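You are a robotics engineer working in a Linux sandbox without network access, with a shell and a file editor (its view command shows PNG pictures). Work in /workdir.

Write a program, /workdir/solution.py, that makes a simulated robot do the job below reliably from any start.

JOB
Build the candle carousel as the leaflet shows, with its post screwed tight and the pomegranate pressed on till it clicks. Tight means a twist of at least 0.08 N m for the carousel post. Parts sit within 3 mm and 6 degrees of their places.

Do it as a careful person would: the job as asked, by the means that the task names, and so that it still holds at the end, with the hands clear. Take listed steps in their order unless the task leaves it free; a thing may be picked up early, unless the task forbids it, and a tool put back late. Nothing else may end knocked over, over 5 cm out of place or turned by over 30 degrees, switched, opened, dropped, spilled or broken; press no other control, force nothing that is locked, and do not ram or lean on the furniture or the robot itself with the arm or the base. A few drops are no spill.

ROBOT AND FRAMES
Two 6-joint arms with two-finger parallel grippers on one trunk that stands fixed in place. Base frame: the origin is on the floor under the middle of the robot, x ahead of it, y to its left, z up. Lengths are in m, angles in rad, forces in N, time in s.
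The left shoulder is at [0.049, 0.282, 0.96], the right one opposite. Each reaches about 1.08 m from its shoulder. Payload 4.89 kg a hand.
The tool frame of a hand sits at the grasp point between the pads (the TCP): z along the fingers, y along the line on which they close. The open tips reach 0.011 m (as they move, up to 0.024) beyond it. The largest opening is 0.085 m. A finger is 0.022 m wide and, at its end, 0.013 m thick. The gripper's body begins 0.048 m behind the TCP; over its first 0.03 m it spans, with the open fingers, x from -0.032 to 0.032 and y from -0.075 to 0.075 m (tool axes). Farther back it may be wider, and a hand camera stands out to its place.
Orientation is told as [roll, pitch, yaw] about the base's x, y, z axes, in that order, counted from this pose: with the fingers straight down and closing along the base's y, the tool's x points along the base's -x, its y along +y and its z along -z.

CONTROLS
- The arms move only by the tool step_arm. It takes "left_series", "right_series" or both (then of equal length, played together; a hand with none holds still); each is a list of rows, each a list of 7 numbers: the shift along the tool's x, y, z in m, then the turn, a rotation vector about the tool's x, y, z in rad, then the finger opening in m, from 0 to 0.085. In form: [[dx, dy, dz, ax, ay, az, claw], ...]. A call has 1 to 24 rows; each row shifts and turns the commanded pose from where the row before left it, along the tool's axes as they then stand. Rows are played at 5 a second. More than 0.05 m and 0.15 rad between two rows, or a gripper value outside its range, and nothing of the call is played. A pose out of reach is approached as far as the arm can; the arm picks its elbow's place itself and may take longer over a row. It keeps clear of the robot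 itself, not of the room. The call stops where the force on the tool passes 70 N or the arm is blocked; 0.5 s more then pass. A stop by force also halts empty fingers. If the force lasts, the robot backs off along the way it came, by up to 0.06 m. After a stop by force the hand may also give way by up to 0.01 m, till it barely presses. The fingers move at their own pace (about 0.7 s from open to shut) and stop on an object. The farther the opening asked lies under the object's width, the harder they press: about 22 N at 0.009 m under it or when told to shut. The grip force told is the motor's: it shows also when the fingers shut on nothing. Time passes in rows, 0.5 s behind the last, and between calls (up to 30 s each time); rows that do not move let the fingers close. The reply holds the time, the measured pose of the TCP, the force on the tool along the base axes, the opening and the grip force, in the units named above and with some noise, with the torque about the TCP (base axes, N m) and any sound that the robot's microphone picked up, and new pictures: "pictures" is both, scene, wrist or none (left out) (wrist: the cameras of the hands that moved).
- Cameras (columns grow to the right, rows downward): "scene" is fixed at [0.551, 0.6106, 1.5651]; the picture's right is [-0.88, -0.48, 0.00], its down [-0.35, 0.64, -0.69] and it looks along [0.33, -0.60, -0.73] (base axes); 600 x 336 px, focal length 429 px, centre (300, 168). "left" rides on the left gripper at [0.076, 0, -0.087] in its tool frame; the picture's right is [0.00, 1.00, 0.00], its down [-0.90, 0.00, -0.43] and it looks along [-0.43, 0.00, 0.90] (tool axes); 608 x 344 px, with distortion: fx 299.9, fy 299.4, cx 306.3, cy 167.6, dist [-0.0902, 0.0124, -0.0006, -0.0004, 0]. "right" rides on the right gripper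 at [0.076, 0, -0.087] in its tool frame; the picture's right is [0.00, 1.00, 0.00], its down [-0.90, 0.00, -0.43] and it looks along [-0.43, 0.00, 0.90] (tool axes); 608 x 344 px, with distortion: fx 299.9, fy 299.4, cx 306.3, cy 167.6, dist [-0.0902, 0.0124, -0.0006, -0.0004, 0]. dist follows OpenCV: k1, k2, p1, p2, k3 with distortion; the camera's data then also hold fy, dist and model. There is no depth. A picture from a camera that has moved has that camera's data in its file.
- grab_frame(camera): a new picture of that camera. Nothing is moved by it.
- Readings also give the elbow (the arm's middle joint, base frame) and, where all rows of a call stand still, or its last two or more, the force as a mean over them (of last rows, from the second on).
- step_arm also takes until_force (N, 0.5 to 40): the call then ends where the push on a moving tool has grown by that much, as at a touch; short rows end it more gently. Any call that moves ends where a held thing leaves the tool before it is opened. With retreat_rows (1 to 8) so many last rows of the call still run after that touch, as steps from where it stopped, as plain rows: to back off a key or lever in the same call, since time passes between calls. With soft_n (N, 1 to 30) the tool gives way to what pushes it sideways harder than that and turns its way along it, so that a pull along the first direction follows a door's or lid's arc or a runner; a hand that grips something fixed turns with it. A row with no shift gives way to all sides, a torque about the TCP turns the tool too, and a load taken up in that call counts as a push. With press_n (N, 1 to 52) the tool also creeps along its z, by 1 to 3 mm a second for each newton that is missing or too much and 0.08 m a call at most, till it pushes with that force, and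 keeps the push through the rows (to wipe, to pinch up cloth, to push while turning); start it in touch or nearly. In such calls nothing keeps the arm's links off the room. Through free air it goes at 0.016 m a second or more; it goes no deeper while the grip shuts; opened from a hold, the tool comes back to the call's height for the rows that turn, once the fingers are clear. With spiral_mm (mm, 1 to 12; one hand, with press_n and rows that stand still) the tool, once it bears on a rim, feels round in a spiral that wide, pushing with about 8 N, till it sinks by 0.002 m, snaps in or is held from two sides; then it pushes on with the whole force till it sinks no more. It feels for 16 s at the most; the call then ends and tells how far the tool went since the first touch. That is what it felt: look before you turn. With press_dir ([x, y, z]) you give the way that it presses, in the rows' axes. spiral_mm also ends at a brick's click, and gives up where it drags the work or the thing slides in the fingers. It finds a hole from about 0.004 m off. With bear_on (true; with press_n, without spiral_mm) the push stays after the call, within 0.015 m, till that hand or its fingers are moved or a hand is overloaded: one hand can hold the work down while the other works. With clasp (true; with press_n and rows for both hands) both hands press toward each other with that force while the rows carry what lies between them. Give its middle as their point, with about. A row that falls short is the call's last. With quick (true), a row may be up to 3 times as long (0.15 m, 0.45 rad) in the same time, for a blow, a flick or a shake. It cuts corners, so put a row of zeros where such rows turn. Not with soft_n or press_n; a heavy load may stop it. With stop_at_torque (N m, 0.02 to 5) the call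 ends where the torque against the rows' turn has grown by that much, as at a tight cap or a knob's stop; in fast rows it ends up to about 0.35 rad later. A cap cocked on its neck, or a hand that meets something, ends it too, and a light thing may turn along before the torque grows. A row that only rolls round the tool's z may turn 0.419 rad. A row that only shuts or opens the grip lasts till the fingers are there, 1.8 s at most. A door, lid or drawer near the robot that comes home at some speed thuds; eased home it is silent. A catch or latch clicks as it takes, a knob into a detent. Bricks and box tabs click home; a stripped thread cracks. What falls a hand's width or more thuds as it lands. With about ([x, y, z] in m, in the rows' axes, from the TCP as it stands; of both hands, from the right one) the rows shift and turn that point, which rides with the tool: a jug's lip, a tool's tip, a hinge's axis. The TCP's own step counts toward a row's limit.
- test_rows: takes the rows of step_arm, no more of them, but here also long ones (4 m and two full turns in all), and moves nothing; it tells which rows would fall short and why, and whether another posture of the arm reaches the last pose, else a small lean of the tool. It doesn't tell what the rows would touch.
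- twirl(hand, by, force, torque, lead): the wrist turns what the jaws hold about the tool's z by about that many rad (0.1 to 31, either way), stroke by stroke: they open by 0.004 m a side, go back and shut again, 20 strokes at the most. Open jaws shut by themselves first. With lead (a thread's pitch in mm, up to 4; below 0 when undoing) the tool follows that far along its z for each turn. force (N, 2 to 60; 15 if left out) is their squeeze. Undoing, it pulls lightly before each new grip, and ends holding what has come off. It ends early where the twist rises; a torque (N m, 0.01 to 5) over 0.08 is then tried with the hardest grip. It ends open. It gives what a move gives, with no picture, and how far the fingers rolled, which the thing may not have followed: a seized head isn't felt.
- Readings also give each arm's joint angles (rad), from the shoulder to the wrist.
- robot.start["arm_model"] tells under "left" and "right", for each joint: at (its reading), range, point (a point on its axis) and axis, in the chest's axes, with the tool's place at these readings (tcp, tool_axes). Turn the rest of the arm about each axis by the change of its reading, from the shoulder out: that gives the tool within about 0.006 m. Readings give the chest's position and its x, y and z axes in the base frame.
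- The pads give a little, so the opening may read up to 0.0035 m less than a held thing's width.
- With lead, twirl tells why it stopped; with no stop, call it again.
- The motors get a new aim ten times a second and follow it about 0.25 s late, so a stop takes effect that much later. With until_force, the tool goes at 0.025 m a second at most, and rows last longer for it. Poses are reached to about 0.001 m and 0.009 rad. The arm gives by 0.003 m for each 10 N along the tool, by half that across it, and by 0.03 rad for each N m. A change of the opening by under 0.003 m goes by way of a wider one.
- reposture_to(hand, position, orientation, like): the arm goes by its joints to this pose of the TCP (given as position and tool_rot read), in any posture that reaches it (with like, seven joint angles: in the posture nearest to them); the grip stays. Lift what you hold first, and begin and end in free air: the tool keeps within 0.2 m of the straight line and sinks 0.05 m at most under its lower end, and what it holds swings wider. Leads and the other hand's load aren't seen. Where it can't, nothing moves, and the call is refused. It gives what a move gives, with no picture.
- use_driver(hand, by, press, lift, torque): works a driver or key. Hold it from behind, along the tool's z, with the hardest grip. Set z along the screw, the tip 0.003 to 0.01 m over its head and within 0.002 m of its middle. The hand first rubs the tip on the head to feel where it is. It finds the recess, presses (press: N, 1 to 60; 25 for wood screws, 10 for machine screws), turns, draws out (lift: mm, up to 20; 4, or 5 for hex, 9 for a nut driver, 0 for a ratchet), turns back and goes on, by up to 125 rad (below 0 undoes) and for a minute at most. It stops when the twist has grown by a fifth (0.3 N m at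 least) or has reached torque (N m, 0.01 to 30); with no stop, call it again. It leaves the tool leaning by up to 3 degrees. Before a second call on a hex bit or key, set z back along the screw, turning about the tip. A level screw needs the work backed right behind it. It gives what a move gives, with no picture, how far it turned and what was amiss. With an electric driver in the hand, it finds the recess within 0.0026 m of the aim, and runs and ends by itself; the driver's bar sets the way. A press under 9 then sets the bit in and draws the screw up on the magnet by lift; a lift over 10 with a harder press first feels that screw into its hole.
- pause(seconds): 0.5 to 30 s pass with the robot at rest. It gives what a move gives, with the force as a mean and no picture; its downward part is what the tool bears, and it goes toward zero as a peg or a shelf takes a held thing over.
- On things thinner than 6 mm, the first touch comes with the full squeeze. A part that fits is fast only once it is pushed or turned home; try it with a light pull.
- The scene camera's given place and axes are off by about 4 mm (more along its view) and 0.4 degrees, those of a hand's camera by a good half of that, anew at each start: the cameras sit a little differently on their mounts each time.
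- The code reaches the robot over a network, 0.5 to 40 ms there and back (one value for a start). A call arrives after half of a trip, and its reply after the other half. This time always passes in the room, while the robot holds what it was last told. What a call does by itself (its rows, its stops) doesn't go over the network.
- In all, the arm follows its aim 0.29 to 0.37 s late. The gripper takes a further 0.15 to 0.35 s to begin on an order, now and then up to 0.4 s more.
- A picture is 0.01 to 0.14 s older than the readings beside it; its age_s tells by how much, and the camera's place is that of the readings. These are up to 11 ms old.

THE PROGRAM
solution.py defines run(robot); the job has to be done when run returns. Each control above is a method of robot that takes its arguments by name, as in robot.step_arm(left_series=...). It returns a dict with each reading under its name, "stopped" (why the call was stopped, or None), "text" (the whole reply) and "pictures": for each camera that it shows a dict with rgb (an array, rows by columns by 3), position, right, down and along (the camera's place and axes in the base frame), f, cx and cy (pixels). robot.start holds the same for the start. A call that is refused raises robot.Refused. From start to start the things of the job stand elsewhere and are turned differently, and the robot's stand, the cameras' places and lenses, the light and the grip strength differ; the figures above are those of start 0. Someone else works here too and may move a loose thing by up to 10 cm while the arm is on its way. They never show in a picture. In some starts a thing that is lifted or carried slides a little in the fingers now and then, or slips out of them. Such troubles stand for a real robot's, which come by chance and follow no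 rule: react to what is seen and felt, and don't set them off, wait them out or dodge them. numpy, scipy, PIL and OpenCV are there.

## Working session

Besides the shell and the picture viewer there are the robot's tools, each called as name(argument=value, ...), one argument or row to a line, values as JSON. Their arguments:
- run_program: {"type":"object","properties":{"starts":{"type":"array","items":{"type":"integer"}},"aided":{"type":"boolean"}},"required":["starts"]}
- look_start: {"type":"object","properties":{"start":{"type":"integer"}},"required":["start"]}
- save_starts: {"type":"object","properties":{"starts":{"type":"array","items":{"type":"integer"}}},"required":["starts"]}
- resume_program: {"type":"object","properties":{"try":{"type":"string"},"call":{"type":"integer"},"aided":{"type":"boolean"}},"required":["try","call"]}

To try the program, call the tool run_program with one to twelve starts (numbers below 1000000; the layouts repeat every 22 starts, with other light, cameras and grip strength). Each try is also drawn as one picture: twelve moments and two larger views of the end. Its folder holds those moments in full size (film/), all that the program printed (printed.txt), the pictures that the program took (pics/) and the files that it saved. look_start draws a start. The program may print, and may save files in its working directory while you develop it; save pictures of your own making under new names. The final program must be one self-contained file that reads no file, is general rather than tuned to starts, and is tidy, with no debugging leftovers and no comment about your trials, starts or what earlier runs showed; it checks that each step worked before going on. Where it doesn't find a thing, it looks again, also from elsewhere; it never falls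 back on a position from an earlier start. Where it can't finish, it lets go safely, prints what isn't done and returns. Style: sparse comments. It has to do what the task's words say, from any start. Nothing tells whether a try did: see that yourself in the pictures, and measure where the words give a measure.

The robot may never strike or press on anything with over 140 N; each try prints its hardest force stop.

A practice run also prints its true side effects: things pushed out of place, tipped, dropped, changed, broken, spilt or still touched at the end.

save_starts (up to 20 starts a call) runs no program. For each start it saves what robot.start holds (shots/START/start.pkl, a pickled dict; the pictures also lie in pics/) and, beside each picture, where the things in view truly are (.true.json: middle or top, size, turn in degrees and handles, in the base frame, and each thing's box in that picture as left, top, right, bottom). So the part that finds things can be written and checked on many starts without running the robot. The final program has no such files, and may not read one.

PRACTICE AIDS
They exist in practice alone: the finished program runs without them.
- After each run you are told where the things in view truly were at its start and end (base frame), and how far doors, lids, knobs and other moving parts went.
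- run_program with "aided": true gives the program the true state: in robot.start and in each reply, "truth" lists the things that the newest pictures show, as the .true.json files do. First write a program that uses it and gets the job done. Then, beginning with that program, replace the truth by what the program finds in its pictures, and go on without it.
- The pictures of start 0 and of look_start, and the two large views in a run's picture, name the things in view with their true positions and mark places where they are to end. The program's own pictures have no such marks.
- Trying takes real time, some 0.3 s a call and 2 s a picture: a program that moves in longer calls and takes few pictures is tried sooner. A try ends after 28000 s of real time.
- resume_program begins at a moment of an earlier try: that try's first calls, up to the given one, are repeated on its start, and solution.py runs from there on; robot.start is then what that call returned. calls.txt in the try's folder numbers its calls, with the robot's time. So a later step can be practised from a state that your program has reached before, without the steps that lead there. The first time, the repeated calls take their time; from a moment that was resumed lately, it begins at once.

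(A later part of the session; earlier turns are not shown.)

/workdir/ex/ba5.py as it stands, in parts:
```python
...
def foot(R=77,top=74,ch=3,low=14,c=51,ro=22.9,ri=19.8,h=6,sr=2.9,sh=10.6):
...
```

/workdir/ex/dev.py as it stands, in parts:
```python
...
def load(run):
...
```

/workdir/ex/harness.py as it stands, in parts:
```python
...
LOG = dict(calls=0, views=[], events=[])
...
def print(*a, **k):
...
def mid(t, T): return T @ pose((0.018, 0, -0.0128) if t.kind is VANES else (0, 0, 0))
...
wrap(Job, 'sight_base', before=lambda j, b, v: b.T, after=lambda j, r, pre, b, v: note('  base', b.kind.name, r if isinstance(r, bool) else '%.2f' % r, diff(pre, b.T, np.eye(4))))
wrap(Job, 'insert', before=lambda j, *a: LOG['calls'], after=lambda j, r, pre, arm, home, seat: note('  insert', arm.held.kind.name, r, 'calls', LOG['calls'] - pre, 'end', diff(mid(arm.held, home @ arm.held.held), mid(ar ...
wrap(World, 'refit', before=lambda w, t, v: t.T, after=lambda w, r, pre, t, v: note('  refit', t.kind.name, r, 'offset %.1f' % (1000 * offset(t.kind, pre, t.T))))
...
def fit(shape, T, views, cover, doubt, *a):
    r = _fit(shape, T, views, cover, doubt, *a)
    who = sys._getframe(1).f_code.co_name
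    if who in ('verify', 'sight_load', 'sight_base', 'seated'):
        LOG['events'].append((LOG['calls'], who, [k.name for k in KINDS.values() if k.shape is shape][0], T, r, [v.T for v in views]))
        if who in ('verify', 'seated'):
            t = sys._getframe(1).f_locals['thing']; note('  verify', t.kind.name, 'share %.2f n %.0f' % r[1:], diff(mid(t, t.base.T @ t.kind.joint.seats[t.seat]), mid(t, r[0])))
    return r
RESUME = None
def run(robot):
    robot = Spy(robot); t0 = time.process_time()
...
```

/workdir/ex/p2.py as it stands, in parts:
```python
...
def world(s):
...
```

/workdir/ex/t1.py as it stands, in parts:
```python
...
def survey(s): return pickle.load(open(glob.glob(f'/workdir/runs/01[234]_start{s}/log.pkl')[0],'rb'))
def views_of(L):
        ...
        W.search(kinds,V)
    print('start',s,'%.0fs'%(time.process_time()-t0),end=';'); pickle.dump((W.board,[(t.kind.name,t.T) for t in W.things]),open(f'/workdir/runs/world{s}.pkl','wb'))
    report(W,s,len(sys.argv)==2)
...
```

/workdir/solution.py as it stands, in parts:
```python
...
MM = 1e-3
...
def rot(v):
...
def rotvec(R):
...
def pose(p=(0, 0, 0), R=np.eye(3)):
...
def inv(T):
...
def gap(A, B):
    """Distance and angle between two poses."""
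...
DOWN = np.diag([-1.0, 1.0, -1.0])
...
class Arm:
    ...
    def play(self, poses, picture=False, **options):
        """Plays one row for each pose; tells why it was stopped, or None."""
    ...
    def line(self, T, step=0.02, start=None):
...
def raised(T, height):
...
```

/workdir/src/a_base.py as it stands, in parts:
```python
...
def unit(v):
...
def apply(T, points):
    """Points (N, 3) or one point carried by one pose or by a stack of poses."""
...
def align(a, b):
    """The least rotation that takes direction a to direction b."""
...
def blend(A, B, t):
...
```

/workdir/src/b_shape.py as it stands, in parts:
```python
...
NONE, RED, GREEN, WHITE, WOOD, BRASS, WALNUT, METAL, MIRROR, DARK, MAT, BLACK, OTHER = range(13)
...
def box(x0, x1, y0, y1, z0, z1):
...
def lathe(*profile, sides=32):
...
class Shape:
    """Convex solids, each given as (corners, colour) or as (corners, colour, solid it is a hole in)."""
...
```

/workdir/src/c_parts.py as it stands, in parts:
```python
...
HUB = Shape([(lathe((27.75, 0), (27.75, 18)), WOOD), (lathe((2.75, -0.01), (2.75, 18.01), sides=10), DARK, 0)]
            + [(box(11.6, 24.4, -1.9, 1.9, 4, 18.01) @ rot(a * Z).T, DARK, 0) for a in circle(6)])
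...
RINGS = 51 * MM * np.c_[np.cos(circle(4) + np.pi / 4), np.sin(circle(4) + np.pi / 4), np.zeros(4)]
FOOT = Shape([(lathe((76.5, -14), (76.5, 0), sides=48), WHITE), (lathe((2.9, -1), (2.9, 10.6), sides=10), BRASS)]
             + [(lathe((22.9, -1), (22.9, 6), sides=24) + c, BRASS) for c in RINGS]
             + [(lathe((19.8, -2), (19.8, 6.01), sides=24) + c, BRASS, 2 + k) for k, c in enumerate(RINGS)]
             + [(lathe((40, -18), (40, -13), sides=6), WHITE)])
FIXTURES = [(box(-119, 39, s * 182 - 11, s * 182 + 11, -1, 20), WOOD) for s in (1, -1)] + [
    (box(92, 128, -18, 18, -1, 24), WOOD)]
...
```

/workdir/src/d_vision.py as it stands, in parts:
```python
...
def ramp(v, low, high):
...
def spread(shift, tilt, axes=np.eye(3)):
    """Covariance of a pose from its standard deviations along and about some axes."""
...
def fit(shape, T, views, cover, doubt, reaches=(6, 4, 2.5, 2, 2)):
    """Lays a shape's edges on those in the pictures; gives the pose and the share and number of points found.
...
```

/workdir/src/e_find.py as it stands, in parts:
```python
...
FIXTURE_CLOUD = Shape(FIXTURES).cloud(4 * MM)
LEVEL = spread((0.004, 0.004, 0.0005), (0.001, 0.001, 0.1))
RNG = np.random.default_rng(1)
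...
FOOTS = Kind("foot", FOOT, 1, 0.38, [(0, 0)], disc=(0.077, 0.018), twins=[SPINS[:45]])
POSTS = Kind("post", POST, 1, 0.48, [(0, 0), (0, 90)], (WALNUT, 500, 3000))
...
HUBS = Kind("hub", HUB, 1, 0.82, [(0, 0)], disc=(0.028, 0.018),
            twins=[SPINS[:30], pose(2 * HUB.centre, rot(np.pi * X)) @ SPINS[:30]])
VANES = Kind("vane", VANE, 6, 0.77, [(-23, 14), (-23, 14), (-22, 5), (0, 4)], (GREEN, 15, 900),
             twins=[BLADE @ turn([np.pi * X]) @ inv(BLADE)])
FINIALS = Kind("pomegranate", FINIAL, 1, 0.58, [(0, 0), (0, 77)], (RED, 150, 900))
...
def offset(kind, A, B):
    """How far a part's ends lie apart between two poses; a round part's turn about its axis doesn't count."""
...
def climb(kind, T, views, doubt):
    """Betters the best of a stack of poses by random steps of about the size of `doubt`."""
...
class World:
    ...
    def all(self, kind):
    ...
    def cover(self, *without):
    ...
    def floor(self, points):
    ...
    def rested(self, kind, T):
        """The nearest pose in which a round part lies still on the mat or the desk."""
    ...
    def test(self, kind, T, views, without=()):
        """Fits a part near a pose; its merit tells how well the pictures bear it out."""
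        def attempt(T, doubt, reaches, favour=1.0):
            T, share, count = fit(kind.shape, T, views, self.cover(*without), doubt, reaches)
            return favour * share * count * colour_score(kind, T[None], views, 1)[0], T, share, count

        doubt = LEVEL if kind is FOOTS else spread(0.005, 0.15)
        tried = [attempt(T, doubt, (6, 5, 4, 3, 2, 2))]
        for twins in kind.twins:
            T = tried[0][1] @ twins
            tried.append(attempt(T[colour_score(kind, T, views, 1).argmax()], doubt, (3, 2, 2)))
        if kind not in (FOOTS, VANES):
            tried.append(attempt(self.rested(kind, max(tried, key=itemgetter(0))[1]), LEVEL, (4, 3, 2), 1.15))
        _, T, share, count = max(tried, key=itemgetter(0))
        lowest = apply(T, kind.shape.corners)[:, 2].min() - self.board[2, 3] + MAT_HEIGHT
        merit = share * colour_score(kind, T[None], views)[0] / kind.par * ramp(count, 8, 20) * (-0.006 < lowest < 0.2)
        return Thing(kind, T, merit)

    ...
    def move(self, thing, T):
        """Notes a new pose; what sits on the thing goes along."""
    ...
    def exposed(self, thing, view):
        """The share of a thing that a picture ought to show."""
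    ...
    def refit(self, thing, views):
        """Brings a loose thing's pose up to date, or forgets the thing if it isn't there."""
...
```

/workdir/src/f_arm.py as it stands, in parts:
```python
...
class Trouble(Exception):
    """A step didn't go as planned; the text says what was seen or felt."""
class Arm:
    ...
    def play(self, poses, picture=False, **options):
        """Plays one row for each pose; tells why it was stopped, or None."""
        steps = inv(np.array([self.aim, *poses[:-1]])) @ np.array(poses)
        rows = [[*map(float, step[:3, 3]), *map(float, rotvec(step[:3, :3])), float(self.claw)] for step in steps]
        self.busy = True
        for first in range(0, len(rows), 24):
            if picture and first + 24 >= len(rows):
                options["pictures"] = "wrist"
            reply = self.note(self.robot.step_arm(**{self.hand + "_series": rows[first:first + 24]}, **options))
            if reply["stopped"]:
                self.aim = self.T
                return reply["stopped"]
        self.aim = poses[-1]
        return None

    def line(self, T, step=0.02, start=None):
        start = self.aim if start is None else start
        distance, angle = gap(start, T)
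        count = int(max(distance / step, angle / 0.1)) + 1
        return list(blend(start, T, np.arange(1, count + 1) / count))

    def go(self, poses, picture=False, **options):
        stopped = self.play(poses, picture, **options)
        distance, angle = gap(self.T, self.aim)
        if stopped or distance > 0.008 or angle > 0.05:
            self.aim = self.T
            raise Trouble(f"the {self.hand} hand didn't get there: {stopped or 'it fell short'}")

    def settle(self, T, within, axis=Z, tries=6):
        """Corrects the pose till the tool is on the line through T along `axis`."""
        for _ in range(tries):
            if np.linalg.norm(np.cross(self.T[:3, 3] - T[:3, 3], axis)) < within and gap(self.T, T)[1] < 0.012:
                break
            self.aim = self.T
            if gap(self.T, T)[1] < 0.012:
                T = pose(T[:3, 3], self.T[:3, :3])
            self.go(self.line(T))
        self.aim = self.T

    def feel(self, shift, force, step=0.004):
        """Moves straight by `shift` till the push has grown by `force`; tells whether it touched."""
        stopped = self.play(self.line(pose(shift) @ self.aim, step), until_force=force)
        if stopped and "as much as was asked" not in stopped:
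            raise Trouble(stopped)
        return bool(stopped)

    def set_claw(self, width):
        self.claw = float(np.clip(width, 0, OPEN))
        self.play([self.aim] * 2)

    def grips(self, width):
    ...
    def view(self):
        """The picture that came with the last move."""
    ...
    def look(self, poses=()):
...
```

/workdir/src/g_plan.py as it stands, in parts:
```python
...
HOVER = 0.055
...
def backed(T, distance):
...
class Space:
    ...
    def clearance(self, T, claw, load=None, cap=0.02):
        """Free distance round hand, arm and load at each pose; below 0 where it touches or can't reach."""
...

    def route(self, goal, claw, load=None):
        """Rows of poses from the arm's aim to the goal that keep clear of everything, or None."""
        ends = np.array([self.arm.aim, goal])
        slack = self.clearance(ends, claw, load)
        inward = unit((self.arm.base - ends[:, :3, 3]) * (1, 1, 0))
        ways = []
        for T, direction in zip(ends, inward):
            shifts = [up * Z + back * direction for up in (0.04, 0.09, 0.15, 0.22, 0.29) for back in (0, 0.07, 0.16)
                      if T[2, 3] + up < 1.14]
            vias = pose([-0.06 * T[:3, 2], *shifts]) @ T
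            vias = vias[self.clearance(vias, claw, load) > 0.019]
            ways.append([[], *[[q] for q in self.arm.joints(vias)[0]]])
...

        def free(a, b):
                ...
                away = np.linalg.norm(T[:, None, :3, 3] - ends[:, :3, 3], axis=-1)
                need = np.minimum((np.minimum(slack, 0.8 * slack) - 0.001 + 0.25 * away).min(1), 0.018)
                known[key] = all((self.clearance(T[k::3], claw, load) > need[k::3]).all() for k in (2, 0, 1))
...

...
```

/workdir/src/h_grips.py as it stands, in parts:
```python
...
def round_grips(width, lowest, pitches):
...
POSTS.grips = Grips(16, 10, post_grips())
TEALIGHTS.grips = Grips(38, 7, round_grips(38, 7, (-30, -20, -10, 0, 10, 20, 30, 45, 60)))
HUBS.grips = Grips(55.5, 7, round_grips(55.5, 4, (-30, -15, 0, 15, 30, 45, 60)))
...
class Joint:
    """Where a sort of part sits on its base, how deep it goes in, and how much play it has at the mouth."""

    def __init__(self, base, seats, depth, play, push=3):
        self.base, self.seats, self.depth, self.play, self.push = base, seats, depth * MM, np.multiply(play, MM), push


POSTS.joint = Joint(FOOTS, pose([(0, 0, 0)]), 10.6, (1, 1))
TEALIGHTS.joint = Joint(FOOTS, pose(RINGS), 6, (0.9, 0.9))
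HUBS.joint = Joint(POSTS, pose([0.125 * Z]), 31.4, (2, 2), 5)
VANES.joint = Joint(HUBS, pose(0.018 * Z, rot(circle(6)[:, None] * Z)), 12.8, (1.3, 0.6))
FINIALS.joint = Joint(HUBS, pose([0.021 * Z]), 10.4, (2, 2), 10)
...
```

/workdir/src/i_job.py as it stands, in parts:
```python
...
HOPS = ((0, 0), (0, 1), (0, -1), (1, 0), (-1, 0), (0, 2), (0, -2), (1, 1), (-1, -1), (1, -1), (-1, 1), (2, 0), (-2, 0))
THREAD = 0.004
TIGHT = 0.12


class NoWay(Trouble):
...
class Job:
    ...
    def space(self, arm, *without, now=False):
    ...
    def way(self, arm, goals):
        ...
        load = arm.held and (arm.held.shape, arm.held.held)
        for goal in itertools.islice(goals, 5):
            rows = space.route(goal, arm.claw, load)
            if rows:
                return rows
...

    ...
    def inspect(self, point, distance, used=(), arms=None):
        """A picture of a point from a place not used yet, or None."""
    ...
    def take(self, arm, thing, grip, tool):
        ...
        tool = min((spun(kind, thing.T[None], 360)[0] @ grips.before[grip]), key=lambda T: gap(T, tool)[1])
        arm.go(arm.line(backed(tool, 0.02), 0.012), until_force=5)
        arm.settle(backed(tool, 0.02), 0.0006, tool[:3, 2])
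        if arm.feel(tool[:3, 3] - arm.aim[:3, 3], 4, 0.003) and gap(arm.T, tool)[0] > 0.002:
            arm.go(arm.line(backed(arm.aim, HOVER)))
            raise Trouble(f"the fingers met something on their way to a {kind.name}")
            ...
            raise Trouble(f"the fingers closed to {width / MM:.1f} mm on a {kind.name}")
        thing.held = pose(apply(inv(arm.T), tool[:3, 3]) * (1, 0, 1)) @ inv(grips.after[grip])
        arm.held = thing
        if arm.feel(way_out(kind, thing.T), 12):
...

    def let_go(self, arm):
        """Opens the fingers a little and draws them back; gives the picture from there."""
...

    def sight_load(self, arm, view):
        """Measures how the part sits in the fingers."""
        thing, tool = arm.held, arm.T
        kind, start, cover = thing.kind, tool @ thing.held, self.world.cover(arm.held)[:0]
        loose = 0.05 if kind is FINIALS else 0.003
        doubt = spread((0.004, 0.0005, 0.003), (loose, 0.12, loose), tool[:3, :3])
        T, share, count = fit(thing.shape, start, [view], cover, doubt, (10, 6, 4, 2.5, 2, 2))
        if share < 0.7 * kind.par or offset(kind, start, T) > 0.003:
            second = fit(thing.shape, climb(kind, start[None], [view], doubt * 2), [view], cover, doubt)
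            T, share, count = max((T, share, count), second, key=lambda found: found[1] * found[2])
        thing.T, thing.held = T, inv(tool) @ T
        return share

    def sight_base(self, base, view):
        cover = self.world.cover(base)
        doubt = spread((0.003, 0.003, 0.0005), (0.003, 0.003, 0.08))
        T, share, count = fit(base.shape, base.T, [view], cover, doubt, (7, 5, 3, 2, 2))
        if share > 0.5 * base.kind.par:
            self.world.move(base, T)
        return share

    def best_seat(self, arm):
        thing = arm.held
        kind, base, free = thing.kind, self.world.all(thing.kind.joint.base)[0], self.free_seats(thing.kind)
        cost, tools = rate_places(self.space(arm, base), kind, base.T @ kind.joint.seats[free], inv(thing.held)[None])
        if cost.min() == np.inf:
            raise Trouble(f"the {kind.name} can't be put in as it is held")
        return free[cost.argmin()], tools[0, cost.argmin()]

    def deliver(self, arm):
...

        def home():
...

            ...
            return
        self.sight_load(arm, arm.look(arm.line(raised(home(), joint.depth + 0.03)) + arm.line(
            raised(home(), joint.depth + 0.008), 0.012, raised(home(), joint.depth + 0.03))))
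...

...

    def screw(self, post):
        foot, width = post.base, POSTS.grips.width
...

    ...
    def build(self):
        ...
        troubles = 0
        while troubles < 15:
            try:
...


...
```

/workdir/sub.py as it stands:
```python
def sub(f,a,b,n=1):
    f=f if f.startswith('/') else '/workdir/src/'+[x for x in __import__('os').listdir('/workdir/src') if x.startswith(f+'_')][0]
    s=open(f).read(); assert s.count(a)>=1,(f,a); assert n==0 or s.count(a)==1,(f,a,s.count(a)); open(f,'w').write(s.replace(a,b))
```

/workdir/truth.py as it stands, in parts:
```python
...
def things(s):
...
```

```bash
cd /workdir/ex; cat > t9.py <<'EOF'
from ba5 import *
from t1 import survey,views_of
from p2 import world
import truth
A=Shape(foot(R=77,top=75,ch=2.2,low=14,ro=22.95,ri=19.95,h=5.5,sr=3,sh=10.3))
b=foot(R=77,top=75,ch=2.2,low=14,ro=22.95,ri=19.95,h=5.5,sr=3,sh=10.3); b[0]=(lathe((75,-1),(75,0),sides=48),WHITE); b[-1]=(lathe((77,-18),(77,-0.1),sides=24),OTHER); B=Shape(b)
FL=spread((0.003,0.003,1e-6),(1e-6,1e-6,0.05)); E=[]
for s in range(int(sys.argv[1]),22,2):
    V=views_of(survey(s)); W=world(s); f=W.all(FOOTS)[0]
    tr=[t for t in truth.things(s) if t['name'].startswith('marble')]
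    if not tr: continue
    T=f.T.copy(); T[:3,:3]=align(T[:3,2],Z)@T[:3,:3]; T[2,3]=0.757
    for v in V[2:]:
        if W.exposed(f,v)>0.7:
            row=[]
            for S in (FOOT,A,B):
                U,sh,n=fit(S,T,[v],W.cover(f),FL); e=(U[:3,3]-tr[0]['centre']); d=unit((U[:3,3]-v.eye)*(1,1,0))
                row.append([e[0]*1e3,e[1]*1e3,e@d*1e3,(np.degrees(np.arctan2(U[1,0],U[0,0]))-tr[0]['yaw']+45)%90-45,sh])
            E.append(row)
E=np.array(E); print(len(E)); print(E.mean(0)); print(E.std(0))
EOF
python t9.py 0 > /tmp/a.txt & python t9.py 1; wait; cat /tmp/a.txt
```

```text
42
[[-0.149 -0.075 -0.854  0.029  0.636]
 [ 0.238 -0.16  -0.159 -0.055  0.624]
 [-0.124  0.213 -0.782  0.06   0.613]]
[[0.308 1.121 0.731 0.389 0.096]
 [0.384 0.783 0.825 0.382 0.089]
 [0.395 1.045 0.735 0.32  0.157]]
40
[[-0.152 -0.039 -0.951 -0.033  0.632]
 [ 0.155 -0.066 -0.36  -0.007  0.619]
 [-0.104  0.261 -0.831  0.1    0.632]]
[[0.34  1.163 0.648 0.508 0.104]
 [0.358 0.78  0.684 0.514 0.107]
 [0.448 1.09  0.768 0.332 0.162]]
```

```bash
cd /workdir/runs; sed -n '11,37p;55,58p' 015_start10/moves.txt | cut -c1-130; grep -n "until_force': [23]}" 015_start0/moves.txt | sed -n '5,24p' | cut -c1-110;  grep  "until_force': 4}" 015_start0/moves.txt | cut -c1-110; grep twirl 015_start0/moves.txt | cut -c1-260
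```

```text
11 step_arm left 10 {'pictures': 'wrist'} t 48.1 [0.8787, 0.0341, 0.9123] F [-0.3, 0.1, 0.5] w 0.0366 
12 step_arm left 4 {'until_force': 5} t 50.6 [0.8905, 0.0312, 0.877] F [-0.1, -0.4, 0.1] w 0.0366 
13 step_arm left 7 {'until_force': 4} t 52.7 [0.8954, 0.0297, 0.8587] F [-0.9, -0.4, 0.5] w 0.0366 
14 step_arm left 2 {} t 54.4 [0.8954, 0.0298, 0.8588] F [-0.3, -0.3, 0.9] w 0.0154 
15 step_arm left 9 {'until_force': 12} t 56.9 [0.8956, 0.0295, 0.8899] F [-0.3, 0.2, -0.1] w 0.0154 
16 step_arm left 2 {} t 58.0 [0.888, 0.0329, 0.919] F [-0.2, 0.6, -0.4] w 0.0154 
17 step_arm left 7 {'pictures': 'wrist'} t 60.3 [0.7395, 0.0812, 0.917] F [0.4, -0.7, 0.1] w 0.0154 
18 step_arm left 7 {'pictures': 'wrist'} t 63.5 [0.7226, 0.0326, 0.8958] F [-1.1, 0.0, -0.5] w 0.0154 
19 step_arm left 1 {} t 64.8 [0.7195, 0.0333, 0.8925] F [-0.1, 0.3, -0.2] w 0.0154 
20 step_arm left 1 {} t 65.7 [0.7194, 0.0332, 0.8925] F [0.2, -0.4, -1.1] w 0.0154 
21 step_arm left 1 {} t 66.7 [0.72, 0.0346, 0.8922] F [0.0, 0.4, -0.6] w 0.0154 
22 step_arm left 1 {} t 67.6 [0.7197, 0.0333, 0.8931] F [-0.1, -0.1, -0.3] w 0.0154 
23 step_arm left 1 {} t 68.5 [0.7204, 0.0338, 0.8922] F [-0.3, -0.4, -0.4] w 0.0154 
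24 step_arm left 1 {} t 69.4 [0.7193, 0.0331, 0.8923] F [0.1, 0.2, -0.1] w 0.0154 
25 step_arm left 7 {'until_force': 2} t 71.7 [0.7194, 0.033, 0.8872] F [0.6, -0.7, 0.7] w 0.0154 stopped in row 7 (left hand): the
26 step_arm left 8 {'until_force': 3} t 72.8 [0.7194, 0.033, 0.8872] F [0.4, 0.1, 0.6] w 0.0154 stopped in row 3 (left hand): the 
27 step_arm left 2 {} t 74.0 [0.7192, 0.0332, 0.8919] F [0.1, -0.6, -0.9] w 0.0154 
28 step_arm left 1 {} t 74.9 [0.7203, 0.0328, 0.8928] F [0.1, 0.2, -0.1] w 0.0154 
29 step_arm left 1 {} t 75.8 [0.7202, 0.0328, 0.8928] F [0.7, 1.3, -1.0] w 0.0154 
30 step_arm left 1 {} t 76.7 [0.7195, 0.0323, 0.8925] F [-0.3, -0.3, 0.1] w 0.0154 
31 step_arm left 1 {} t 77.6 [0.7191, 0.0333, 0.8925] F [0.5, -0.8, -0.4] w 0.0154 
32 step_arm left 1 {} t 78.5 [0.7197, 0.0323, 0.8924] F [-0.5, 0.6, -0.1] w 0.0154 
33 step_arm left 1 {} t 79.4 [0.7204, 0.0327, 0.8921] F [0.6, 0.0, 0.8] w 0.0154 
34 step_arm left 7 {'until_force': 2} t 81.5 [0.7206, 0.0327, 0.8868] F [-0.2, 0.4, 0.6] w 0.0154 
35 step_arm left 8 {'until_force': 3} t 82.9 [0.7209, 0.0325, 0.885] F [0.1, 0.3, -0.2] w 0.0154 stopped in row 4 (left hand): the
36 step_arm left 2 {} t 84.4 [0.7205, 0.0323, 0.8853] F [-0.5, 0.2, 1.1] w 0.0225 
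37 step_arm left 7 {'pictures': 'wrist'} t 86.5 [0.7034, 0.0379, 0.9374] F [-0.1, 0.1, 0.5] w 0.0225 
55 step_arm right 3 {'until_force': 5} t 238.4 [0.9183, -0.1769, 0.7905] F [0.0, 0.8, 0.6] w 0.0526 
56 step_arm right 1 {} t 239.3 [0.9193, -0.1776, 0.7913] F [0.1, 1.3, 0.0] w 0.0526 
57 step_arm right 7 {'until_force': 4} t 241.4 [0.9221, -0.177, 0.7717] F [0.5, 0.8, -0.3] w 0.0526 
58 step_arm right 2 {} t 243.0 [0.9221, -0.177, 0.7718] F [0.5, 0.2, 0.6] w 0.0381 
68:68 step_arm right 7 {'until_force': 2} t 259.7 [0.7397, 0.0158, 0.7904] F [-0.3, 0.5, -0.1] w 0.0377 
69:69 step_arm right 4 {'until_force': 3} t 261.1 [0.7395, 0.0159, 0.7898] F [-0.3, 0.6, 0.0] w 0.0377 stopped
91:91 step_arm left 7 {'until_force': 2} t 306.0 [0.7386, -0.0566, 0.789] F [-0.2, -1.1, -0.1] w 0.0381 stoppe
92:92 step_arm left 4 {'until_force': 3} t 307.2 [0.7388, -0.0565, 0.7889] F [0.2, 0.6, 0.3] w 0.0381 stopped 
107:107 step_arm left 8 {'until_force': 2} t 339.4 [0.814, 0.02, 0.7917] F [-0.2, -0.5, -1.3] w 0.0382 stopped
115:115 step_arm left 7 {'until_force': 2} t 347.8 [0.8142, 0.0182, 0.7891] F [0.1, -0.1, 0.2] w 0.0382 stoppe
116:116 step_arm left 5 {'until_force': 3} t 349.0 [0.8144, 0.0184, 0.7891] F [1.0, 0.1, 0.8] w 0.0382 stopped
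119:119 step_arm left 8 {'until_force': 2} t 352.6 [0.8141, 0.0203, 0.7923] F [0.3, -0.6, 0.2] w 0.0382 stoppe
123:123 step_arm left 8 {'until_force': 2} t 356.9 [0.8132, 0.0201, 0.7923] F [0.5, -1.3, -0.9] w 0.0382 stopp
126:126 step_arm left 7 {'until_force': 2} t 360.4 [0.8146, 0.0196, 0.7911] F [0.1, -0.2, -0.6] w 0.0382 stopp
134:134 step_arm left 6 {'until_force': 2} t 369.2 [0.8133, 0.0181, 0.7891] F [1.1, -0.4, 0.8] w 0.0382 stoppe
135:135 step_arm left 5 {'until_force': 3} t 370.5 [0.8133, 0.0181, 0.7891] F [-0.9, 1.2, 0.7] w 0.0382 stoppe
139:139 step_arm left 8 {'until_force': 2} t 374.8 [0.8139, 0.0211, 0.7935] F [-0.1, -1.1, 1.2] w 0.0382 stopp
147:147 step_arm left 7 {'until_force': 2} t 382.8 [0.813, 0.0193, 0.7918] F [-0.5, 0.3, 0.2] w 0.0382 stopped
154:154 step_arm left 7 {'until_force': 2} t 389.8 [0.8142, 0.0205, 0.7928] F [0.1, -1.5, 1.4] w 0.0382 stoppe
158:158 step_arm left 7 {'until_force': 2} t 394.1 [0.8132, 0.0203, 0.7928] F [0.6, -1.0, 0.4] w 0.0382 stoppe
163:163 step_arm left 8 {'until_force': 2} t 399.2 [0.815, 0.0188, 0.7922] F [-0.1, 0.8, 1.1] w 0.0382 stopped
171:171 step_arm left 7 {'until_force': 2} t 407.1 [0.8126, 0.0196, 0.7924] F [0.5, -0.8, 0.8] w 0.0382 stoppe
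179:179 step_arm left 8 {'until_force': 2} t 414.8 [0.8155, 0.02, 0.7935] F [-0.8, -0.6, -0.4] w 0.0382 stoppe
186:186 step_arm left 7 {'until_force': 2} t 424.8 [0.8144, 0.0202, 0.7928] F [-0.9, -0.5, -0.1] w 0.0382 stop
16 step_arm left 7 {'until_force': 4} t 55.3 [0.9451, -0.0195, 0.8578] F [-0.9, -0.2, 0.2] w 0.0364 
56 step_arm right 7 {'until_force': 4} t 239.6 [0.8807, -0.1543, 0.7717] F [0.3, -0.8, -0.9] w 0.0521 
82 step_arm left 7 {'until_force': 4} t 287.8 [0.9323, 0.1574, 0.7708] F [0.7, -0.2, 0.2] w 0.0526 
98 step_arm left 7 {'until_force': 4} t 324.8 [0.8838, 0.263, 0.7709] F [-0.2, 0.3, -0.3] w 0.0525 
46 twirl left 0 {'by': 12.0, 'force': 15.0, 'torque': 0.12, 'lead': 1.0} t 142.4 [0.779, -0.0201, 0.8827] F [0.2, 0.4, -0.7] w 0.0248 
47 twirl left 0 {'by': 12.0, 'force': 15.0, 'torque': 0.12, 'lead': 1.0} t 193.4 [0.7776, -0.0207, 0.8811] F [-0.4, -0.5, -1.0] w 0.0248 
48 twirl left 0 {'by': 12.0, 'force': 15.0, 'torque': 0.12, 'lead': 1.0} t 216.1 [0.7787, -0.0204, 0.881] F [-0.1, -0.3, -0.6] w 0.0248 the twist at the wrist rose to the torque asked for
```

```bash
cd /workdir; cat > ex/x1.py <<'EOF'
def run(robot):
    R=dict(robot.start); out=[]; rng=np.random.default_rng(0)
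    for h,p,Rm in (('left',(0.78,0.05,0.95),rot(0.5*Z)@DOWN),('right',(0.75,-0.25,0.95),rot(-1.0*Z)@DOWN@rot(0.3*Y))):
        a=Arm(robot,h,R); T0=pose(p,Rm); start=a.aim; a.play(a.line(T0,0.04))
        def err(): return np.r_[(a.T[:3,3]-a.aim[:3,3])*1000,rotvec(a.T[:3,:3]@a.aim[:3,:3].T)*1000]
        for up,step in ((0.003,0.0015),(0.006,0.002),(0.012,0.004)):
            E=[]
            for k in range(5):
                G=pose(np.r_[rng.normal(0,0.001,2),0])@T0
                a.play([raised(G,up)]+a.line(G,step,raised(G,up))); e=err()
                a.play(a.line(raised(G,-0.003),0.001),until_force=5); f=err()
                E.append(np.r_[e[:3],f[:3]])
            E=np.array(E); print(h,up,'mean',E.mean(0).round(2),'sd',E.std(0).round(2),'step sd',(E[:,3:]-E[:,:3]).std(0).round(2))
        print(E.round(1).tolist())
        a.play(a.line(start,0.04))
EOF
cat src/[a-y]_*.py ex/x1.py > solution.py
```

```text
(no output)
```

run_program(
  starts=[0],
)

```text
start 0: the program ran to its end; ended at 105 s after 64 calls; force stops 0; side effects: none; picture: runs/016_start0/film.png
truly, at the start (base frame, m): red tealight middle [0.936, 0.156, 0.751], turned 103.0 degrees; red tealight middle [0.881, 0.261, 0.751], turned 13.0 degrees; red tealight middle [0.883, -0.153, 0.751], turned 9.0 degrees; red tealight middle [0.843, -0.327, 0.751], turned 16.0 degrees; slotted wooden hub middle [0.908, 0.068, 0.748], turned 21.0 degrees; melon vane middle [0.708, 0.122, 0.748], turned -76.0 degrees; melon vane middle [0.748, 0.231, 0.748], turned -46.0 degrees; melon vane middle [1.035, 0.288, 0.739], turned 114.0 degrees; melon vane middle [0.967, -0.292, 0.743], turned 172.0 degrees; melon vane middle [0.743, -0.346, 0.748], turned 21.0 degrees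; melon vane middle [0.965, -0.212, 0.743], turned 169.0 degrees; carousel post middle [0.945, -0.02, 0.817], turned 0.0 degrees; pomegranate finial middle [0.801, 0.099, 0.765], turned -85.0 degrees
truly, at the end (base frame, m): red tealight middle [0.936, 0.156, 0.751], turned 103.0 degrees; red tealight middle [0.881, 0.261, 0.751], turned 13.0 degrees; red tealight middle [0.883, -0.153, 0.751], turned 9.0 degrees; red tealight middle [0.843, -0.327, 0.751], turned 16.0 degrees; slotted wooden hub middle [0.908, 0.068, 0.748], turned 21.0 degrees; melon vane middle [0.708, 0.122, 0.748], turned -76.0 degrees; melon vane middle [0.748, 0.231, 0.748], turned -46.0 degrees; melon vane middle [1.035, 0.288, 0.739], turned 114.0 degrees; melon vane middle [0.967, -0.292, 0.743], turned 172.0 degrees; melon vane middle [0.743, -0.346, 0.748], turned 21.0 degrees; melon vane middle [0.965, -0.212, 0.743], turned 169.0 degrees; carousel post middle [0.945, -0.02, 0.817], turned 0.0 degrees; pomegranate finial middle [0.801, 0.099, 0.765], turned -85.0 degrees
left 0.003 mean [ 0.21 -0.24  0.06  0.09 -0.18 -0.16] sd [0.13 0.25 0.35 0.28 0.26 0.48] step sd [0.38 0.34 0.17]
left 0.006 mean [ 0.23 -0.34 -0.68 -0.01  0.12 -0.82] sd [0.36 0.41 0.17 0.21 0.68 0.19] step sd [0.34 0.93 0.19]
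left 0.012 mean [-0.18  0.04 -1.6   0.16  0.26 -1.18] sd [0.43 0.78 0.53 0.3  0.37 0.63] step sd [0.24 0.76 0.52]
[[0.6, -0.3, -0.7, 0.6, -0.4, -0.7], [-0.4, -1.3, -1.6, -0.1, 0.3, -0.5], [-0.6, 0.9, -1.5, 0.1, 0.2, -1.6], [-0.2, 0.0, -2.3, 0.3, 0.3, -2.2], [-0.3, 0.8, -1.9, -0.1, 0.8, -0.9]]
right 0.003 mean [-0.12  0.01 -0.24 -0.02 -0.15 -0.3 ] sd [0.31 0.17 0.3  0.26 0.29 0.28] step sd [0.06 0.36 0.33]
right 0.006 mean [-0.48  0.17  0.52 -0.3   0.37  0.44] sd [0.32 0.44 0.54 0.26 0.33 0.65] step sd [0.17 0.29 0.7 ]
right 0.012 mean [-0.9   0.68  1.06 -1.3   0.46  1.3 ] sd [0.35 0.23 0.23 0.22 0.39 0.24] step sd [0.3  0.23 0.46]
[[-0.6, 0.3, 1.3, -1.4, -0.2, 0.9], [-0.5, 0.7, 1.1, -1.2, 0.3, 1.2], [-1.4, 0.9, 0.7, -1.7, 1.0, 1.6], [-1.1, 0.9, 1.3, -1.1, 0.6, 1.3], [-0.9, 0.6, 0.9, -1.1, 0.6, 1.5]]
```

```bash
cd /workdir/runs; sed -n '25p' 015_start10/moves.txt; python - <<'EOF'
import pickle,glob
S=pickle.load(open(sorted(glob.glob('/workdir/runs/015_start10/state5*.pkl'))[0],'rb'))
print(S['read']['text']); print([k for k in S['read']])
EOF
grep -h "leaves\|left the" */moves.txt | head -3
```

```text
25 step_arm left 7 {'until_force': 2} t 71.7 [0.7194, 0.033, 0.8872] F [0.6, -0.7, 0.7] w 0.0154 stopped in row 7 (left hand): the force on the tool changed by as much as was asked; the commanded pose now lies on the row's line, as far along as the tool got
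time: 226.8
left_position: [0.6916, 0.0294, 0.9366]
left_tool_rot: [0.0, -0.601, -0.002]
left_contact_force: [-0.3, 0.1, 0.3]
left_mean force: [-0.18, -0.28, 0.05]
left_ft_torque: [-0.01, -0.01, -0.03]
left_gripper_width: 0.0362
left_gripper_force: 0.2
left_joint angles: [0.454, 0.545, 0.0, 1.684, 2.78, 1.82, 0.38]
left_elbow: [0.2537, 0.3166, 1.3207]
right_position: [0.4391, -0.2855, 1.08]
right_tool_rot: [0.0, 0.0, -0.002]
right_contact_force: [0.7, 0.6, -0.2]
right_mean force: [-0.24, -0.09, 0.13]
right_ft_torque: [-0.01, -0.05, 0.04]
right_gripper_width: 0.0852
right_gripper_force: 0.1
right_joint angles: [0.002, -0.26, 0.0, 1.957, 1.695, 1.571, 0.003]
right_elbow: [-0.0517, -0.413, 1.3731]
left joints allow a turn about the tool's z of: [3.316, -2.618]
chest position: [-0.0, -0.0, 0.9601]
chest axes: [[1.0, 0.0, 0.0], [0.0, 1.0, 0.0], [0.0, 0.0, 1.0]]
['stopped', 'text', 'time', 'left_position', 'left_tool_rot', 'left_contact_force', 'left_ft_torque', 'left_gripper_width', 'left_gripper_force', 'left_joint angles', 'left_elbow', 'right_position', 'right_tool_rot', 'right_contact_force', 'right_ft_torque', 'right_gripper_width', 'right_gripper_force', 'right_joint angles', 'right_elbow', 'chest position', 'chest axes', 'arm_model', "left joints allow a turn about the tool's z of", 'left_mean force', 'right_mean force', "right joints allow a turn about the tool's z of", 'stopped in row 7 (left hand)', 'stopped in row 3 (left hand)', 'stopped in row 4 (left hand)', 'fingers rolled', 'strokes']
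```

```bash
cd /workdir/ex; sed -i 's/h=5.5/h=4/g; s/ro=22.95,ri=19.95/ro=23,ri=19.8/g' t9.py; python t9.py 0 > /tmp/a.txt & python t9.py 1; wait; cat /tmp/a.txt
```

```text
42
[[-0.149 -0.075 -0.854  0.029  0.636]
 [ 0.367 -0.09   0.285 -0.052  0.637]
 [ 0.218  0.232  0.007  0.092  0.609]]
[[0.308 1.121 0.731 0.389 0.096]
 [0.309 0.428 0.459 0.368 0.097]
 [0.387 0.49  0.572 0.253 0.149]]
40
[[-0.152 -0.039 -0.951 -0.033  0.632]
 [ 0.337 -0.036  0.223  0.006  0.639]
 [ 0.226  0.183  0.04   0.061  0.626]]
[[0.34  1.163 0.648 0.508 0.104]
 [0.315 0.478 0.485 0.469 0.102]
 [0.438 0.587 0.692 0.346 0.156]]
```

```bash
cd /workdir; python - <<'EOF'
from sub import sub
sub('c','''FOOT = Shape([(lathe((76.5, -14), (76.5, 0), sides=48), WHITE), (lathe((2.9, -1), (2.9, 10.6), sides=10), BRASS)]
             + [(lathe((22.9, -1), (22.9, 6), sides=24) + c, BRASS) for c in RINGS]
             + [(lathe((19.8, -2), (19.8, 6.01), sides=24) + c, BRASS, 2 + k) for k, c in enumerate(RINGS)]''',
'''FOOT = Shape([(lathe((77, -14), (77, -2.2), (75, 0), sides=48), WHITE), (lathe((3, -1), (3, 10.4), sides=10), BRASS)]
             + [(lathe((23, -1), (23, 4), sides=24) + c, BRASS) for c in RINGS]
             + [(lathe((19.8, -2), (19.8, 4.01), sides=24) + c, BRASS, 2 + k) for k, c in enumerate(RINGS)]''')
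sub('e','LEVEL = spread((0.004, 0.004, 0.0005), (0.001, 0.001, 0.1))','LEVEL = spread((0.004, 0.004, 1e-5), (1e-5, 1e-5, 0.1))')
sub('e','''        doubt = LEVEL if kind is FOOTS else spread(0.005, 0.15)
        tried = [attempt(T, doubt, (6, 5, 4, 3, 2, 2))]
''','''        doubt = LEVEL if kind is FOOTS else spread(0.005, 0.15)
        tried = [attempt(T, doubt, (6, 5, 4, 3, 2, 2))]
''')
sub('e','''            tried.append(attempt(self.rested(kind, max(tried, key=itemgetter(0))[1]), LEVEL, (4, 3, 2), 1.15))
''','''            for start in (first, max(tried, key=itemgetter(0))[1]):
                tried.append(attempt(self.rested(kind, start), LEVEL, (6, 4, 3, 2), 1.2))
''')
sub('e','''        doubt = LEVEL if kind is FOOTS else spread(0.005, 0.15)
''','''        first, doubt = T, LEVEL if kind is FOOTS else spread(0.005, 0.15)
''')
sub('h','TEALIGHTS.joint = Joint(FOOTS, pose(RINGS), 6, (0.9, 0.9))','TEALIGHTS.joint = Joint(FOOTS, pose(RINGS), 4, (0.9, 0.9), 5)')
sub('h','Joint(FOOTS, pose([(0, 0, 0)]), 10.6, (1, 1))','Joint(FOOTS, pose([(0, 0, 0)]), 10.4, (1, 1), 8)')
sub('h','31.4, (2, 2), 5)','31.4, (2, 2), 8)')
sub('h','12.8, (1.3, 0.6))','12.8, (1.3, 0.6), 5)')
sub('h','depth, play, push=3)','depth, play, push)')
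sub('h','round_grips(38, 7, ','round_grips(38, 6, ')
sub('f','''            if reply["stopped"]:
                self.aim = self.T
                return reply["stopped"]
''','''            if reply["stopped"]:
                self.aim = self.on_path([self.aim, *poses])
                return reply["stopped"]
''')
sub('f','''    def line(self, T,''','''    def on_path(self, path):
        """After a stop the commanded pose lies on the path, as far along as the tool got."""
        fine = np.vstack([blend(a, b, np.linspace(0, 1, 40)) for a, b in zip(path, path[1:])])
        nearest = fine[np.linalg.norm(fine[:, :3, 3] - self.T[:3, 3], axis=1).argmin()]
        return nearest if np.less(gap(nearest, self.T), (0.003, 0.02)).all() else self.T

    def line(self, T,''')
sub('f','''        if stopped or distance > 0.008 or angle > 0.05:
            self.aim = self.T
''','''        if stopped or distance > 0.008 or angle > 0.05:
            self.aim = self.aim if stopped else self.T
''')
s=open('src/f_arm.py').read(); i=s.index('    def settle('); j=s.index('    def feel(')
open('src/f_arm.py','w').write(s[:i]+'''    def settle(self, T, within, axis=Z, tip=0 * Z):
        """Eases down `axis` onto a pose till the point `tip` of the tool is on its line; tells whether it touched."""
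        start = pose(0.003 * axis) @ T
        for _ in range(4):
            if self.touches(self.line(start, 0.005) + self.line(T, 0.0012, start), 3):
                return True
            if np.linalg.norm(np.cross(apply(self.T, tip) - apply(T, tip), axis)) < within:
                break
            self.aim = blend(self.aim, self.T, [0.5])[0]
        return False

    def touches(self, poses, force):
        """Moves till the push has grown by `force`; tells whether it did."""
        stopped = self.play(poses, until_force=force)
        if stopped and "as much as was asked" not in stopped:
            raise Trouble(stopped)
        return bool(stopped)

    def feel(self, shift, force, step=0.004):
        return self.touches(self.line(pose(shift) @ self.aim, step), force)

'''+s[s.index('    def set_claw('):])
sub('g','''    def route(self, goal, claw, load=None):
        """Rows of poses from the arm's aim to the goal that keep clear of everything, or None."""''','''    def route(self, goal, claw, load, margin):
        """Rows of poses from the arm's aim to the goal that keep a margin from everything, or None."""''')
sub('g','''            vias = vias[self.clearance(vias, claw, load) > 0.019]''','''            vias = vias[self.clearance(vias, claw, load) > margin]''')
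sub('g','''0.25 * away).min(1), 0.018)''','''0.25 * away).min(1), margin)''')
sub('i','''        for goal in itertools.islice(goals, 5):
            rows = space.route(goal, arm.claw, load)
''','''        for margin, goal in itertools.product((0.018, 0.008, 0.003), goals):
            rows = space.route(goal, arm.claw, load, margin)
''')
sub('i','''        arm.go(arm.line(backed(tool, 0.02), 0.012), until_force=5)
        arm.settle(backed(tool, 0.02), 0.0006, tool[:3, 2])
        if arm.feel(tool[:3, 3] - arm.aim[:3, 3], 4, 0.003) and gap(arm.T, tool)[0] > 0.002:
''','''        touched = arm.touches(arm.line(backed(tool, 0.03), 0.005), 4) or arm.settle(tool, 0.0008, -tool[:3, 2])
        if touched and gap(arm.T, tool)[0] > 0.002:
''')
sub('i','''        thing.held = pose(apply(inv(arm.T), tool[:3, 3]) * (1, 0, 1)) @ inv(grips.after[grip])
''','''        error = inv(arm.T) @ tool
        thing.held = pose(error[:3, 3] * (1, 0, 1), rot(rotvec(error[:3, :3]) * Y)) @ inv(grips.after[grip])
''')
s=open('src/i_job.py').read(); i=s.index('    def sight_load('); j=s.index('    def best_seat(')
s=s[:i]+'''    def sight_load(self, arm, view):
        """Measures how the part sits in the fingers, which let it slide and swing in their plane only."""
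        thing, axes = arm.held, arm.T[:3, :3]
        kind, start = thing.kind, arm.T @ thing.held
        sway = 0.03 if kind is FINIALS else 0.002
        loose = spread((0.004, 0.0004, 0.003), (sway, 0.15, sway), axes)

        def attempt(T, doubt, favour=1.0):
            T, share, count = fit(thing.shape, T, [view], (), doubt, (10, 6, 4, 2.5, 2, 2))
            return favour * share * count, T, share

        tried = [attempt(start, loose)]
        if kind is not VANES:
            tried.append(attempt(start, spread((0.002, 0.0004, 1e-5), 1e-5, axes), 1.25))
        if max(tried, key=itemgetter(0))[2] < 0.8 * kind.par:
            tried.append(attempt(climb(kind, start[None], [view], loose), loose, 0.9))
        _, thing.T, share = max(tried, key=itemgetter(0))
        thing.held = inv(arm.T) @ thing.T
        return share

    def sight_base(self, base, view):
        start = seated(base) if base.base else base.T
        doubt = spread((0.003, 0.003, 1e-4), (0.002, 0.002, 0.08)) if base.kind is HUBS else LEVEL
        T, share, count = fit(base.shape, start, [view], self.world.cover(base), doubt, (7, 5, 3, 2, 2))
        if share > 0.5 * base.kind.par:
            self.world.move(base, T)
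        return share

'''+s[j:]
i=s.index('        self.sight_load(arm, arm.look(arm.line(raised(home()'); j=s.index('    def screw(')
s=s[:i]+'''        self.sight_load(arm, arm.look(arm.line(raised(home(), joint.depth + 0.03))))
        if not self.insert(arm, home(), base.T @ joint.seats[seat]):
            arm.go(arm.line(raised(arm.aim, 0.03)))
            raise Trouble(f"the {kind.name} didn't go in")
        thing.base, thing.seat, thing.fast = base, seat, kind is not POSTS
        self.verify(thing, self.let_go(arm))

    def insert(self, arm, home, seat):
        """Lowers the held part into its seat; where it lands on the rim, it is lifted and tried a little aside."""
        thing, kind, joint = arm.held, arm.held.kind, arm.held.kind.joint
        tip = apply(thing.held, (0.018, 0, -0.0128) if kind is VANES else (0, 0, 0))
        hops, felt, arm.heard = list(HOPS), False, ""

        def height():
            return apply(arm.T, tip)[2] - apply(home, tip)[2]

        while hops:
            above = pose(seat[:3, :2] @ (hops.pop(0) * joint.play)) @ raised(home, joint.depth + 0.002)
            if not arm.settle(above, 0.00035, Z, tip):
                arm.feel(-0.0055 * Z, 2, 0.001)
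            if height() < joint.depth - 0.0012 or kind is FINIALS:
                arm.feel(-(height() + 0.002 + 0.0003 * joint.push) * Z, joint.push, 0.0015)
            if "snap" in arm.heard if kind is FINIALS else height() < 0.0018 + THREAD * (kind is POSTS):
                return True
            if height() > joint.depth + 0.0012 and not felt:
                # The rim tells the one thing that the camera can't: how far away the part is.
                ray = apply(arm.T, tip) - apply(arm.T, arm.camera[:3, 3])
                shift = ray / ray[2] * (joint.depth - height())
                thing.held, home = inv(arm.T) @ pose(shift) @ arm.T @ thing.held, pose(-shift) @ home
                hops, felt = list(HOPS), True
            arm.go(arm.line(raised(arm.aim, joint.depth + 0.004 - height()), 0.004))
        return False

    def verify(self, thing, view):
        """Checks that a part sits in its seat, from a second place too if in doubt; if not, it counts as loose."""
        kind, views = thing.kind, [view]
        while views[-1]:
            T, share, _ = fit(thing.shape, thing.T, views, self.world.cover(thing), spread(0.001, 0.03))
            seat = raised(thing.base.T @ kind.joint.seats[thing.seat], THREAD * (not thing.fast))
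            if share > 0.5 * kind.par and offset(kind, T, seat) < (0.007 if kind is VANES else 0.0025):
                thing.T = T
                return
            views.append(self.inspect(thing.centre, 0.2, views) if len(views) < 2 else None)
        thing.base = thing.seat = None
        self.world.refit(thing, views[:-1])
        raise Trouble(f"a {kind.name} doesn't sit in its place")

'''+s[j:]
s=s.replace('''        arm.go(arm.line(backed(tool, 0.02), 0.012), until_force=5)
        arm.settle(tool, 0.0004)
''','''        if arm.touches(arm.line(backed(tool, 0.03), 0.005), 4) or arm.settle(tool, 0.0004):
            arm.go(arm.line(backed(arm.aim, HOVER)))
            raise Trouble("the fingers met something on their way to the post")
''').replace("while troubles < 15","while troubles < PATIENCE").replace("TIGHT = 0.12\n","TIGHT = 0.12\nPATIENCE = 20\n")
open('src/i_job.py','w').write(s)
open('src/h_grips.py','a').write('''

def seated(thing):
    """The pose of a thing that sits exactly in its seat, turned about its axis as it is now."""
    seat = thing.base.T @ thing.kind.joint.seats[thing.seat]
    return seat if thing.kind is VANES else pose(seat[:3, 3], align(thing.T[:3, 2], seat[:3, 2]) @ thing.T[:3, :3])
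''')
sub('/workdir/ex/harness.py',"RESUME = None","RESUME = None\nPATIENCE = 4")
sub('/workdir/ex/harness.py',"mid(arm.held, home @ arm.held.held)","mid(arm.held, home @ pre[1])")
sub('/workdir/ex/harness.py',"mid(arm.held, arm.T @ arm.held.held)","mid(arm.held, arm.T @ pre[1])")
sub('/workdir/ex/harness.py',"before=lambda j, *a: LOG['calls'], after","before=lambda j, arm, *a: (LOG['calls'], arm.held.held), after")
sub('/workdir/ex/harness.py',"LOG['calls'] - pre, 'end'","LOG['calls'] - pre[0], 'end'")
sub('/workdir/ex/harness.py',"    if who in ('verify', 'sight_load', 'sight_base', 'seated'):","    if who == 'attempt': who = sys._getframe(2).f_code.co_name\n    if who in ('verify', 'sight_load', 'sight_base', 'seated'):")
sub('/workdir/ex/t1.py',"print('start',s,","print('start',s,'z %.1f'%(W.board[2,3]*1000-739),")
EOF
cd ex; python t1.py 0 1 2 3 4 5 6 7 8 9 10 > /tmp/a.txt & python t1.py 11 12 13 14 15 16 17 18 19 20 21; wait; cat /tmp/a.txt
```

```text
start 11 z -0.9 28s;start 12 z -1.3 54s;  pomegranate [0.657 0.233 0.763] err NONE tilt 14/ yaw 70/ merit 1.12
  MISSED melon vane [0.875, -0.433, 0.743] 16.0 8
  MISSED pomegranate finial [0.847, -0.052, 0.765] -140.0 0
  MISSED red tealight [0.657, 0.232, 0.751] 147.0 0
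start 13 z -1.1 29s;start 14 z -1.0 29s;  tealight    [ 0.893 -0.029  0.751] err [ 0.365  0.221 -0.258] tilt 4/0 yaw -155/4.0 merit 1.02
start 15 z -0.8 29s;start 16 z -1.3 31s;start 17 z -1.1 28s;start 18 z -1.0 29s;start 19 z -0.8 26s;start 20 z -0.7 26s;start 21 z -1.1 27s;start 0 z -1.0 32s;start 1 z -1.0 29s;  vane        [0.922 0.215 0.745] err [ 0.753  0.525 -0.155] tilt 28/29 yaw -2/-2.0 merit 0.65
  tealight    [ 0.753 -0.099  0.75 ] err [-0.254 -0.207 -0.859] tilt 6/0 yaw -131/67.0 merit 1.04
start 2 z -1.6 31s;  vane        [0.955 0.353 0.744] err [ 0.903  0.403 -0.411] tilt 33/32 yaw -41/-41.0 merit 0.66
  tealight    [0.881 0.095 0.751] err [ 0.031  0.189 -0.02 ] tilt 6/0 yaw -160/-161.0 merit 0.97
start 3 z -1.3 33s;  pomegranate [0.79  0.177 0.75 ] err NONE tilt 36/ yaw -54/ merit 1.12
  MISSED pomegranate finial [0.775, -0.173, 0.765] -97.0 0
  MISSED red tealight [0.787, 0.178, 0.751] -37.0 0
start 4 z -1.0 30s;  vane        [0.917 0.136 0.748] err [ 0.344 -0.208  0.622] tilt 22/22 yaw 23/23.0 merit 0.69
  hub         [ 0.862 -0.005  0.749] err [0.017 0.204 0.504] tilt 1/0 yaw 76/16.0 merit 0.65
start 5 z -1.0 33s;start 6 z -0.9 36s;  pomegranate [0.793 0.365 0.764] err NONE tilt 14/ yaw 82/ merit 1.08
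  MISSED pomegranate finial [1.028, -0.268, 0.756] -40.0 0
start 7 z -1.3 29s;  tealight    [0.714 0.152 0.75 ] err [-0.363  0.315 -1.256] tilt 7/0 yaw -140/143.0 merit 1.03
start 8 z -1.0 29s;start 9 z -0.8 28s;  MISSED melon vane [0.848, -0.32, 0.749] -175.0 90
start 10 z -1.0 27s;
```

```bash
cd /workdir; python - <<'EOF'
from sub import sub
sub('d','''    found = ramp(weight, 0.08, 0.3) * ramp(np.abs(r + J @ step), 1.2, 0.5)
''','''    likely = 0.5 + 0.5 * MM * views[0].focal[0] / min(np.linalg.norm(view.eye - centre) for view in views)
    found = ramp(weight, 0.08, 0.3) * ramp(np.abs(r + J @ step), 1.2, 0.5) * ramp(abs(swell), 2 * likely, likely)
''')
sub('c','(lathe((19, 0), (18.1, 16)), MIRROR), (lathe((18, 15.9), (18.11, 16.02)), RED)','(lathe((19, 0), (18.4, 16)), MIRROR), (lathe((18.3, 15.9), (18.41, 16.02)), RED)')
EOF
cd ex; cat > t10.py <<'EOF'
from t1 import *
import p2
E=[]
for s in range(int(sys.argv[1]),22,2):
    V=views_of(survey(s)); W=p2.world(s); row=[]
    for lo,hi in ((-1,0),(-9,0),(-5,0)):
      for vs in (V,V[2:]):
        S=Shape([(box(-155,155,-350,350,lo,hi),MAT)]+FIXTURES); T=W.board.copy(); T[2,3]=0.739
        T,sh,n=fit(S,T,vs,W.cover()[1:],spread(0.02,(1e-4,1e-4,0.05)),(4,3,2)); row+=[T[2,3]*1000-739,sh]
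    f=W.all(FOOTS)[0]; T,sh,n=fit(FOOT,f.T,V[2:],W.cover(f),spread(0.003,(1e-5,1e-5,0.05)),(4,3,2)); row+=[T[2,3]*1000-757,sh]
    f=W.all(HUBS)[0]; T,sh,n=fit(HUB,f.T,V[2:],W.cover(f),spread(0.003,(1e-5,1e-5,0.05)),(4,3,2)); row+=[(T[2,3]-W.floor(T[:3,3])+W.board[2,3])*1000-739,sh]
    E.append(row)
print(np.mean(E,0)); print(np.std(E,0))
EOF
python t10.py 0 > /tmp/a.txt & python t10.py 1; wait; cat /tmp/a.txt
```

```text
[-1.05   0.821 -1.3    0.828 -1.2    0.752 -1.321  0.808 -0.637  0.763 -1.318  0.811  0.088  0.602  1.325  0.916]
[0.179 0.026 0.191 0.028 0.241 0.017 0.186 0.023 0.395 0.019 0.182 0.022 0.26  0.04  2.398 0.026]
[-1.091  0.81  -1.299  0.822 -1.13   0.748 -1.303  0.806 -0.804  0.76  -1.305  0.806  0.161  0.604  0.158  0.917]
[0.214 0.031 0.103 0.029 0.279 0.025 0.097 0.024 0.333 0.028 0.109 0.025 0.208 0.043 0.256 0.049]
```

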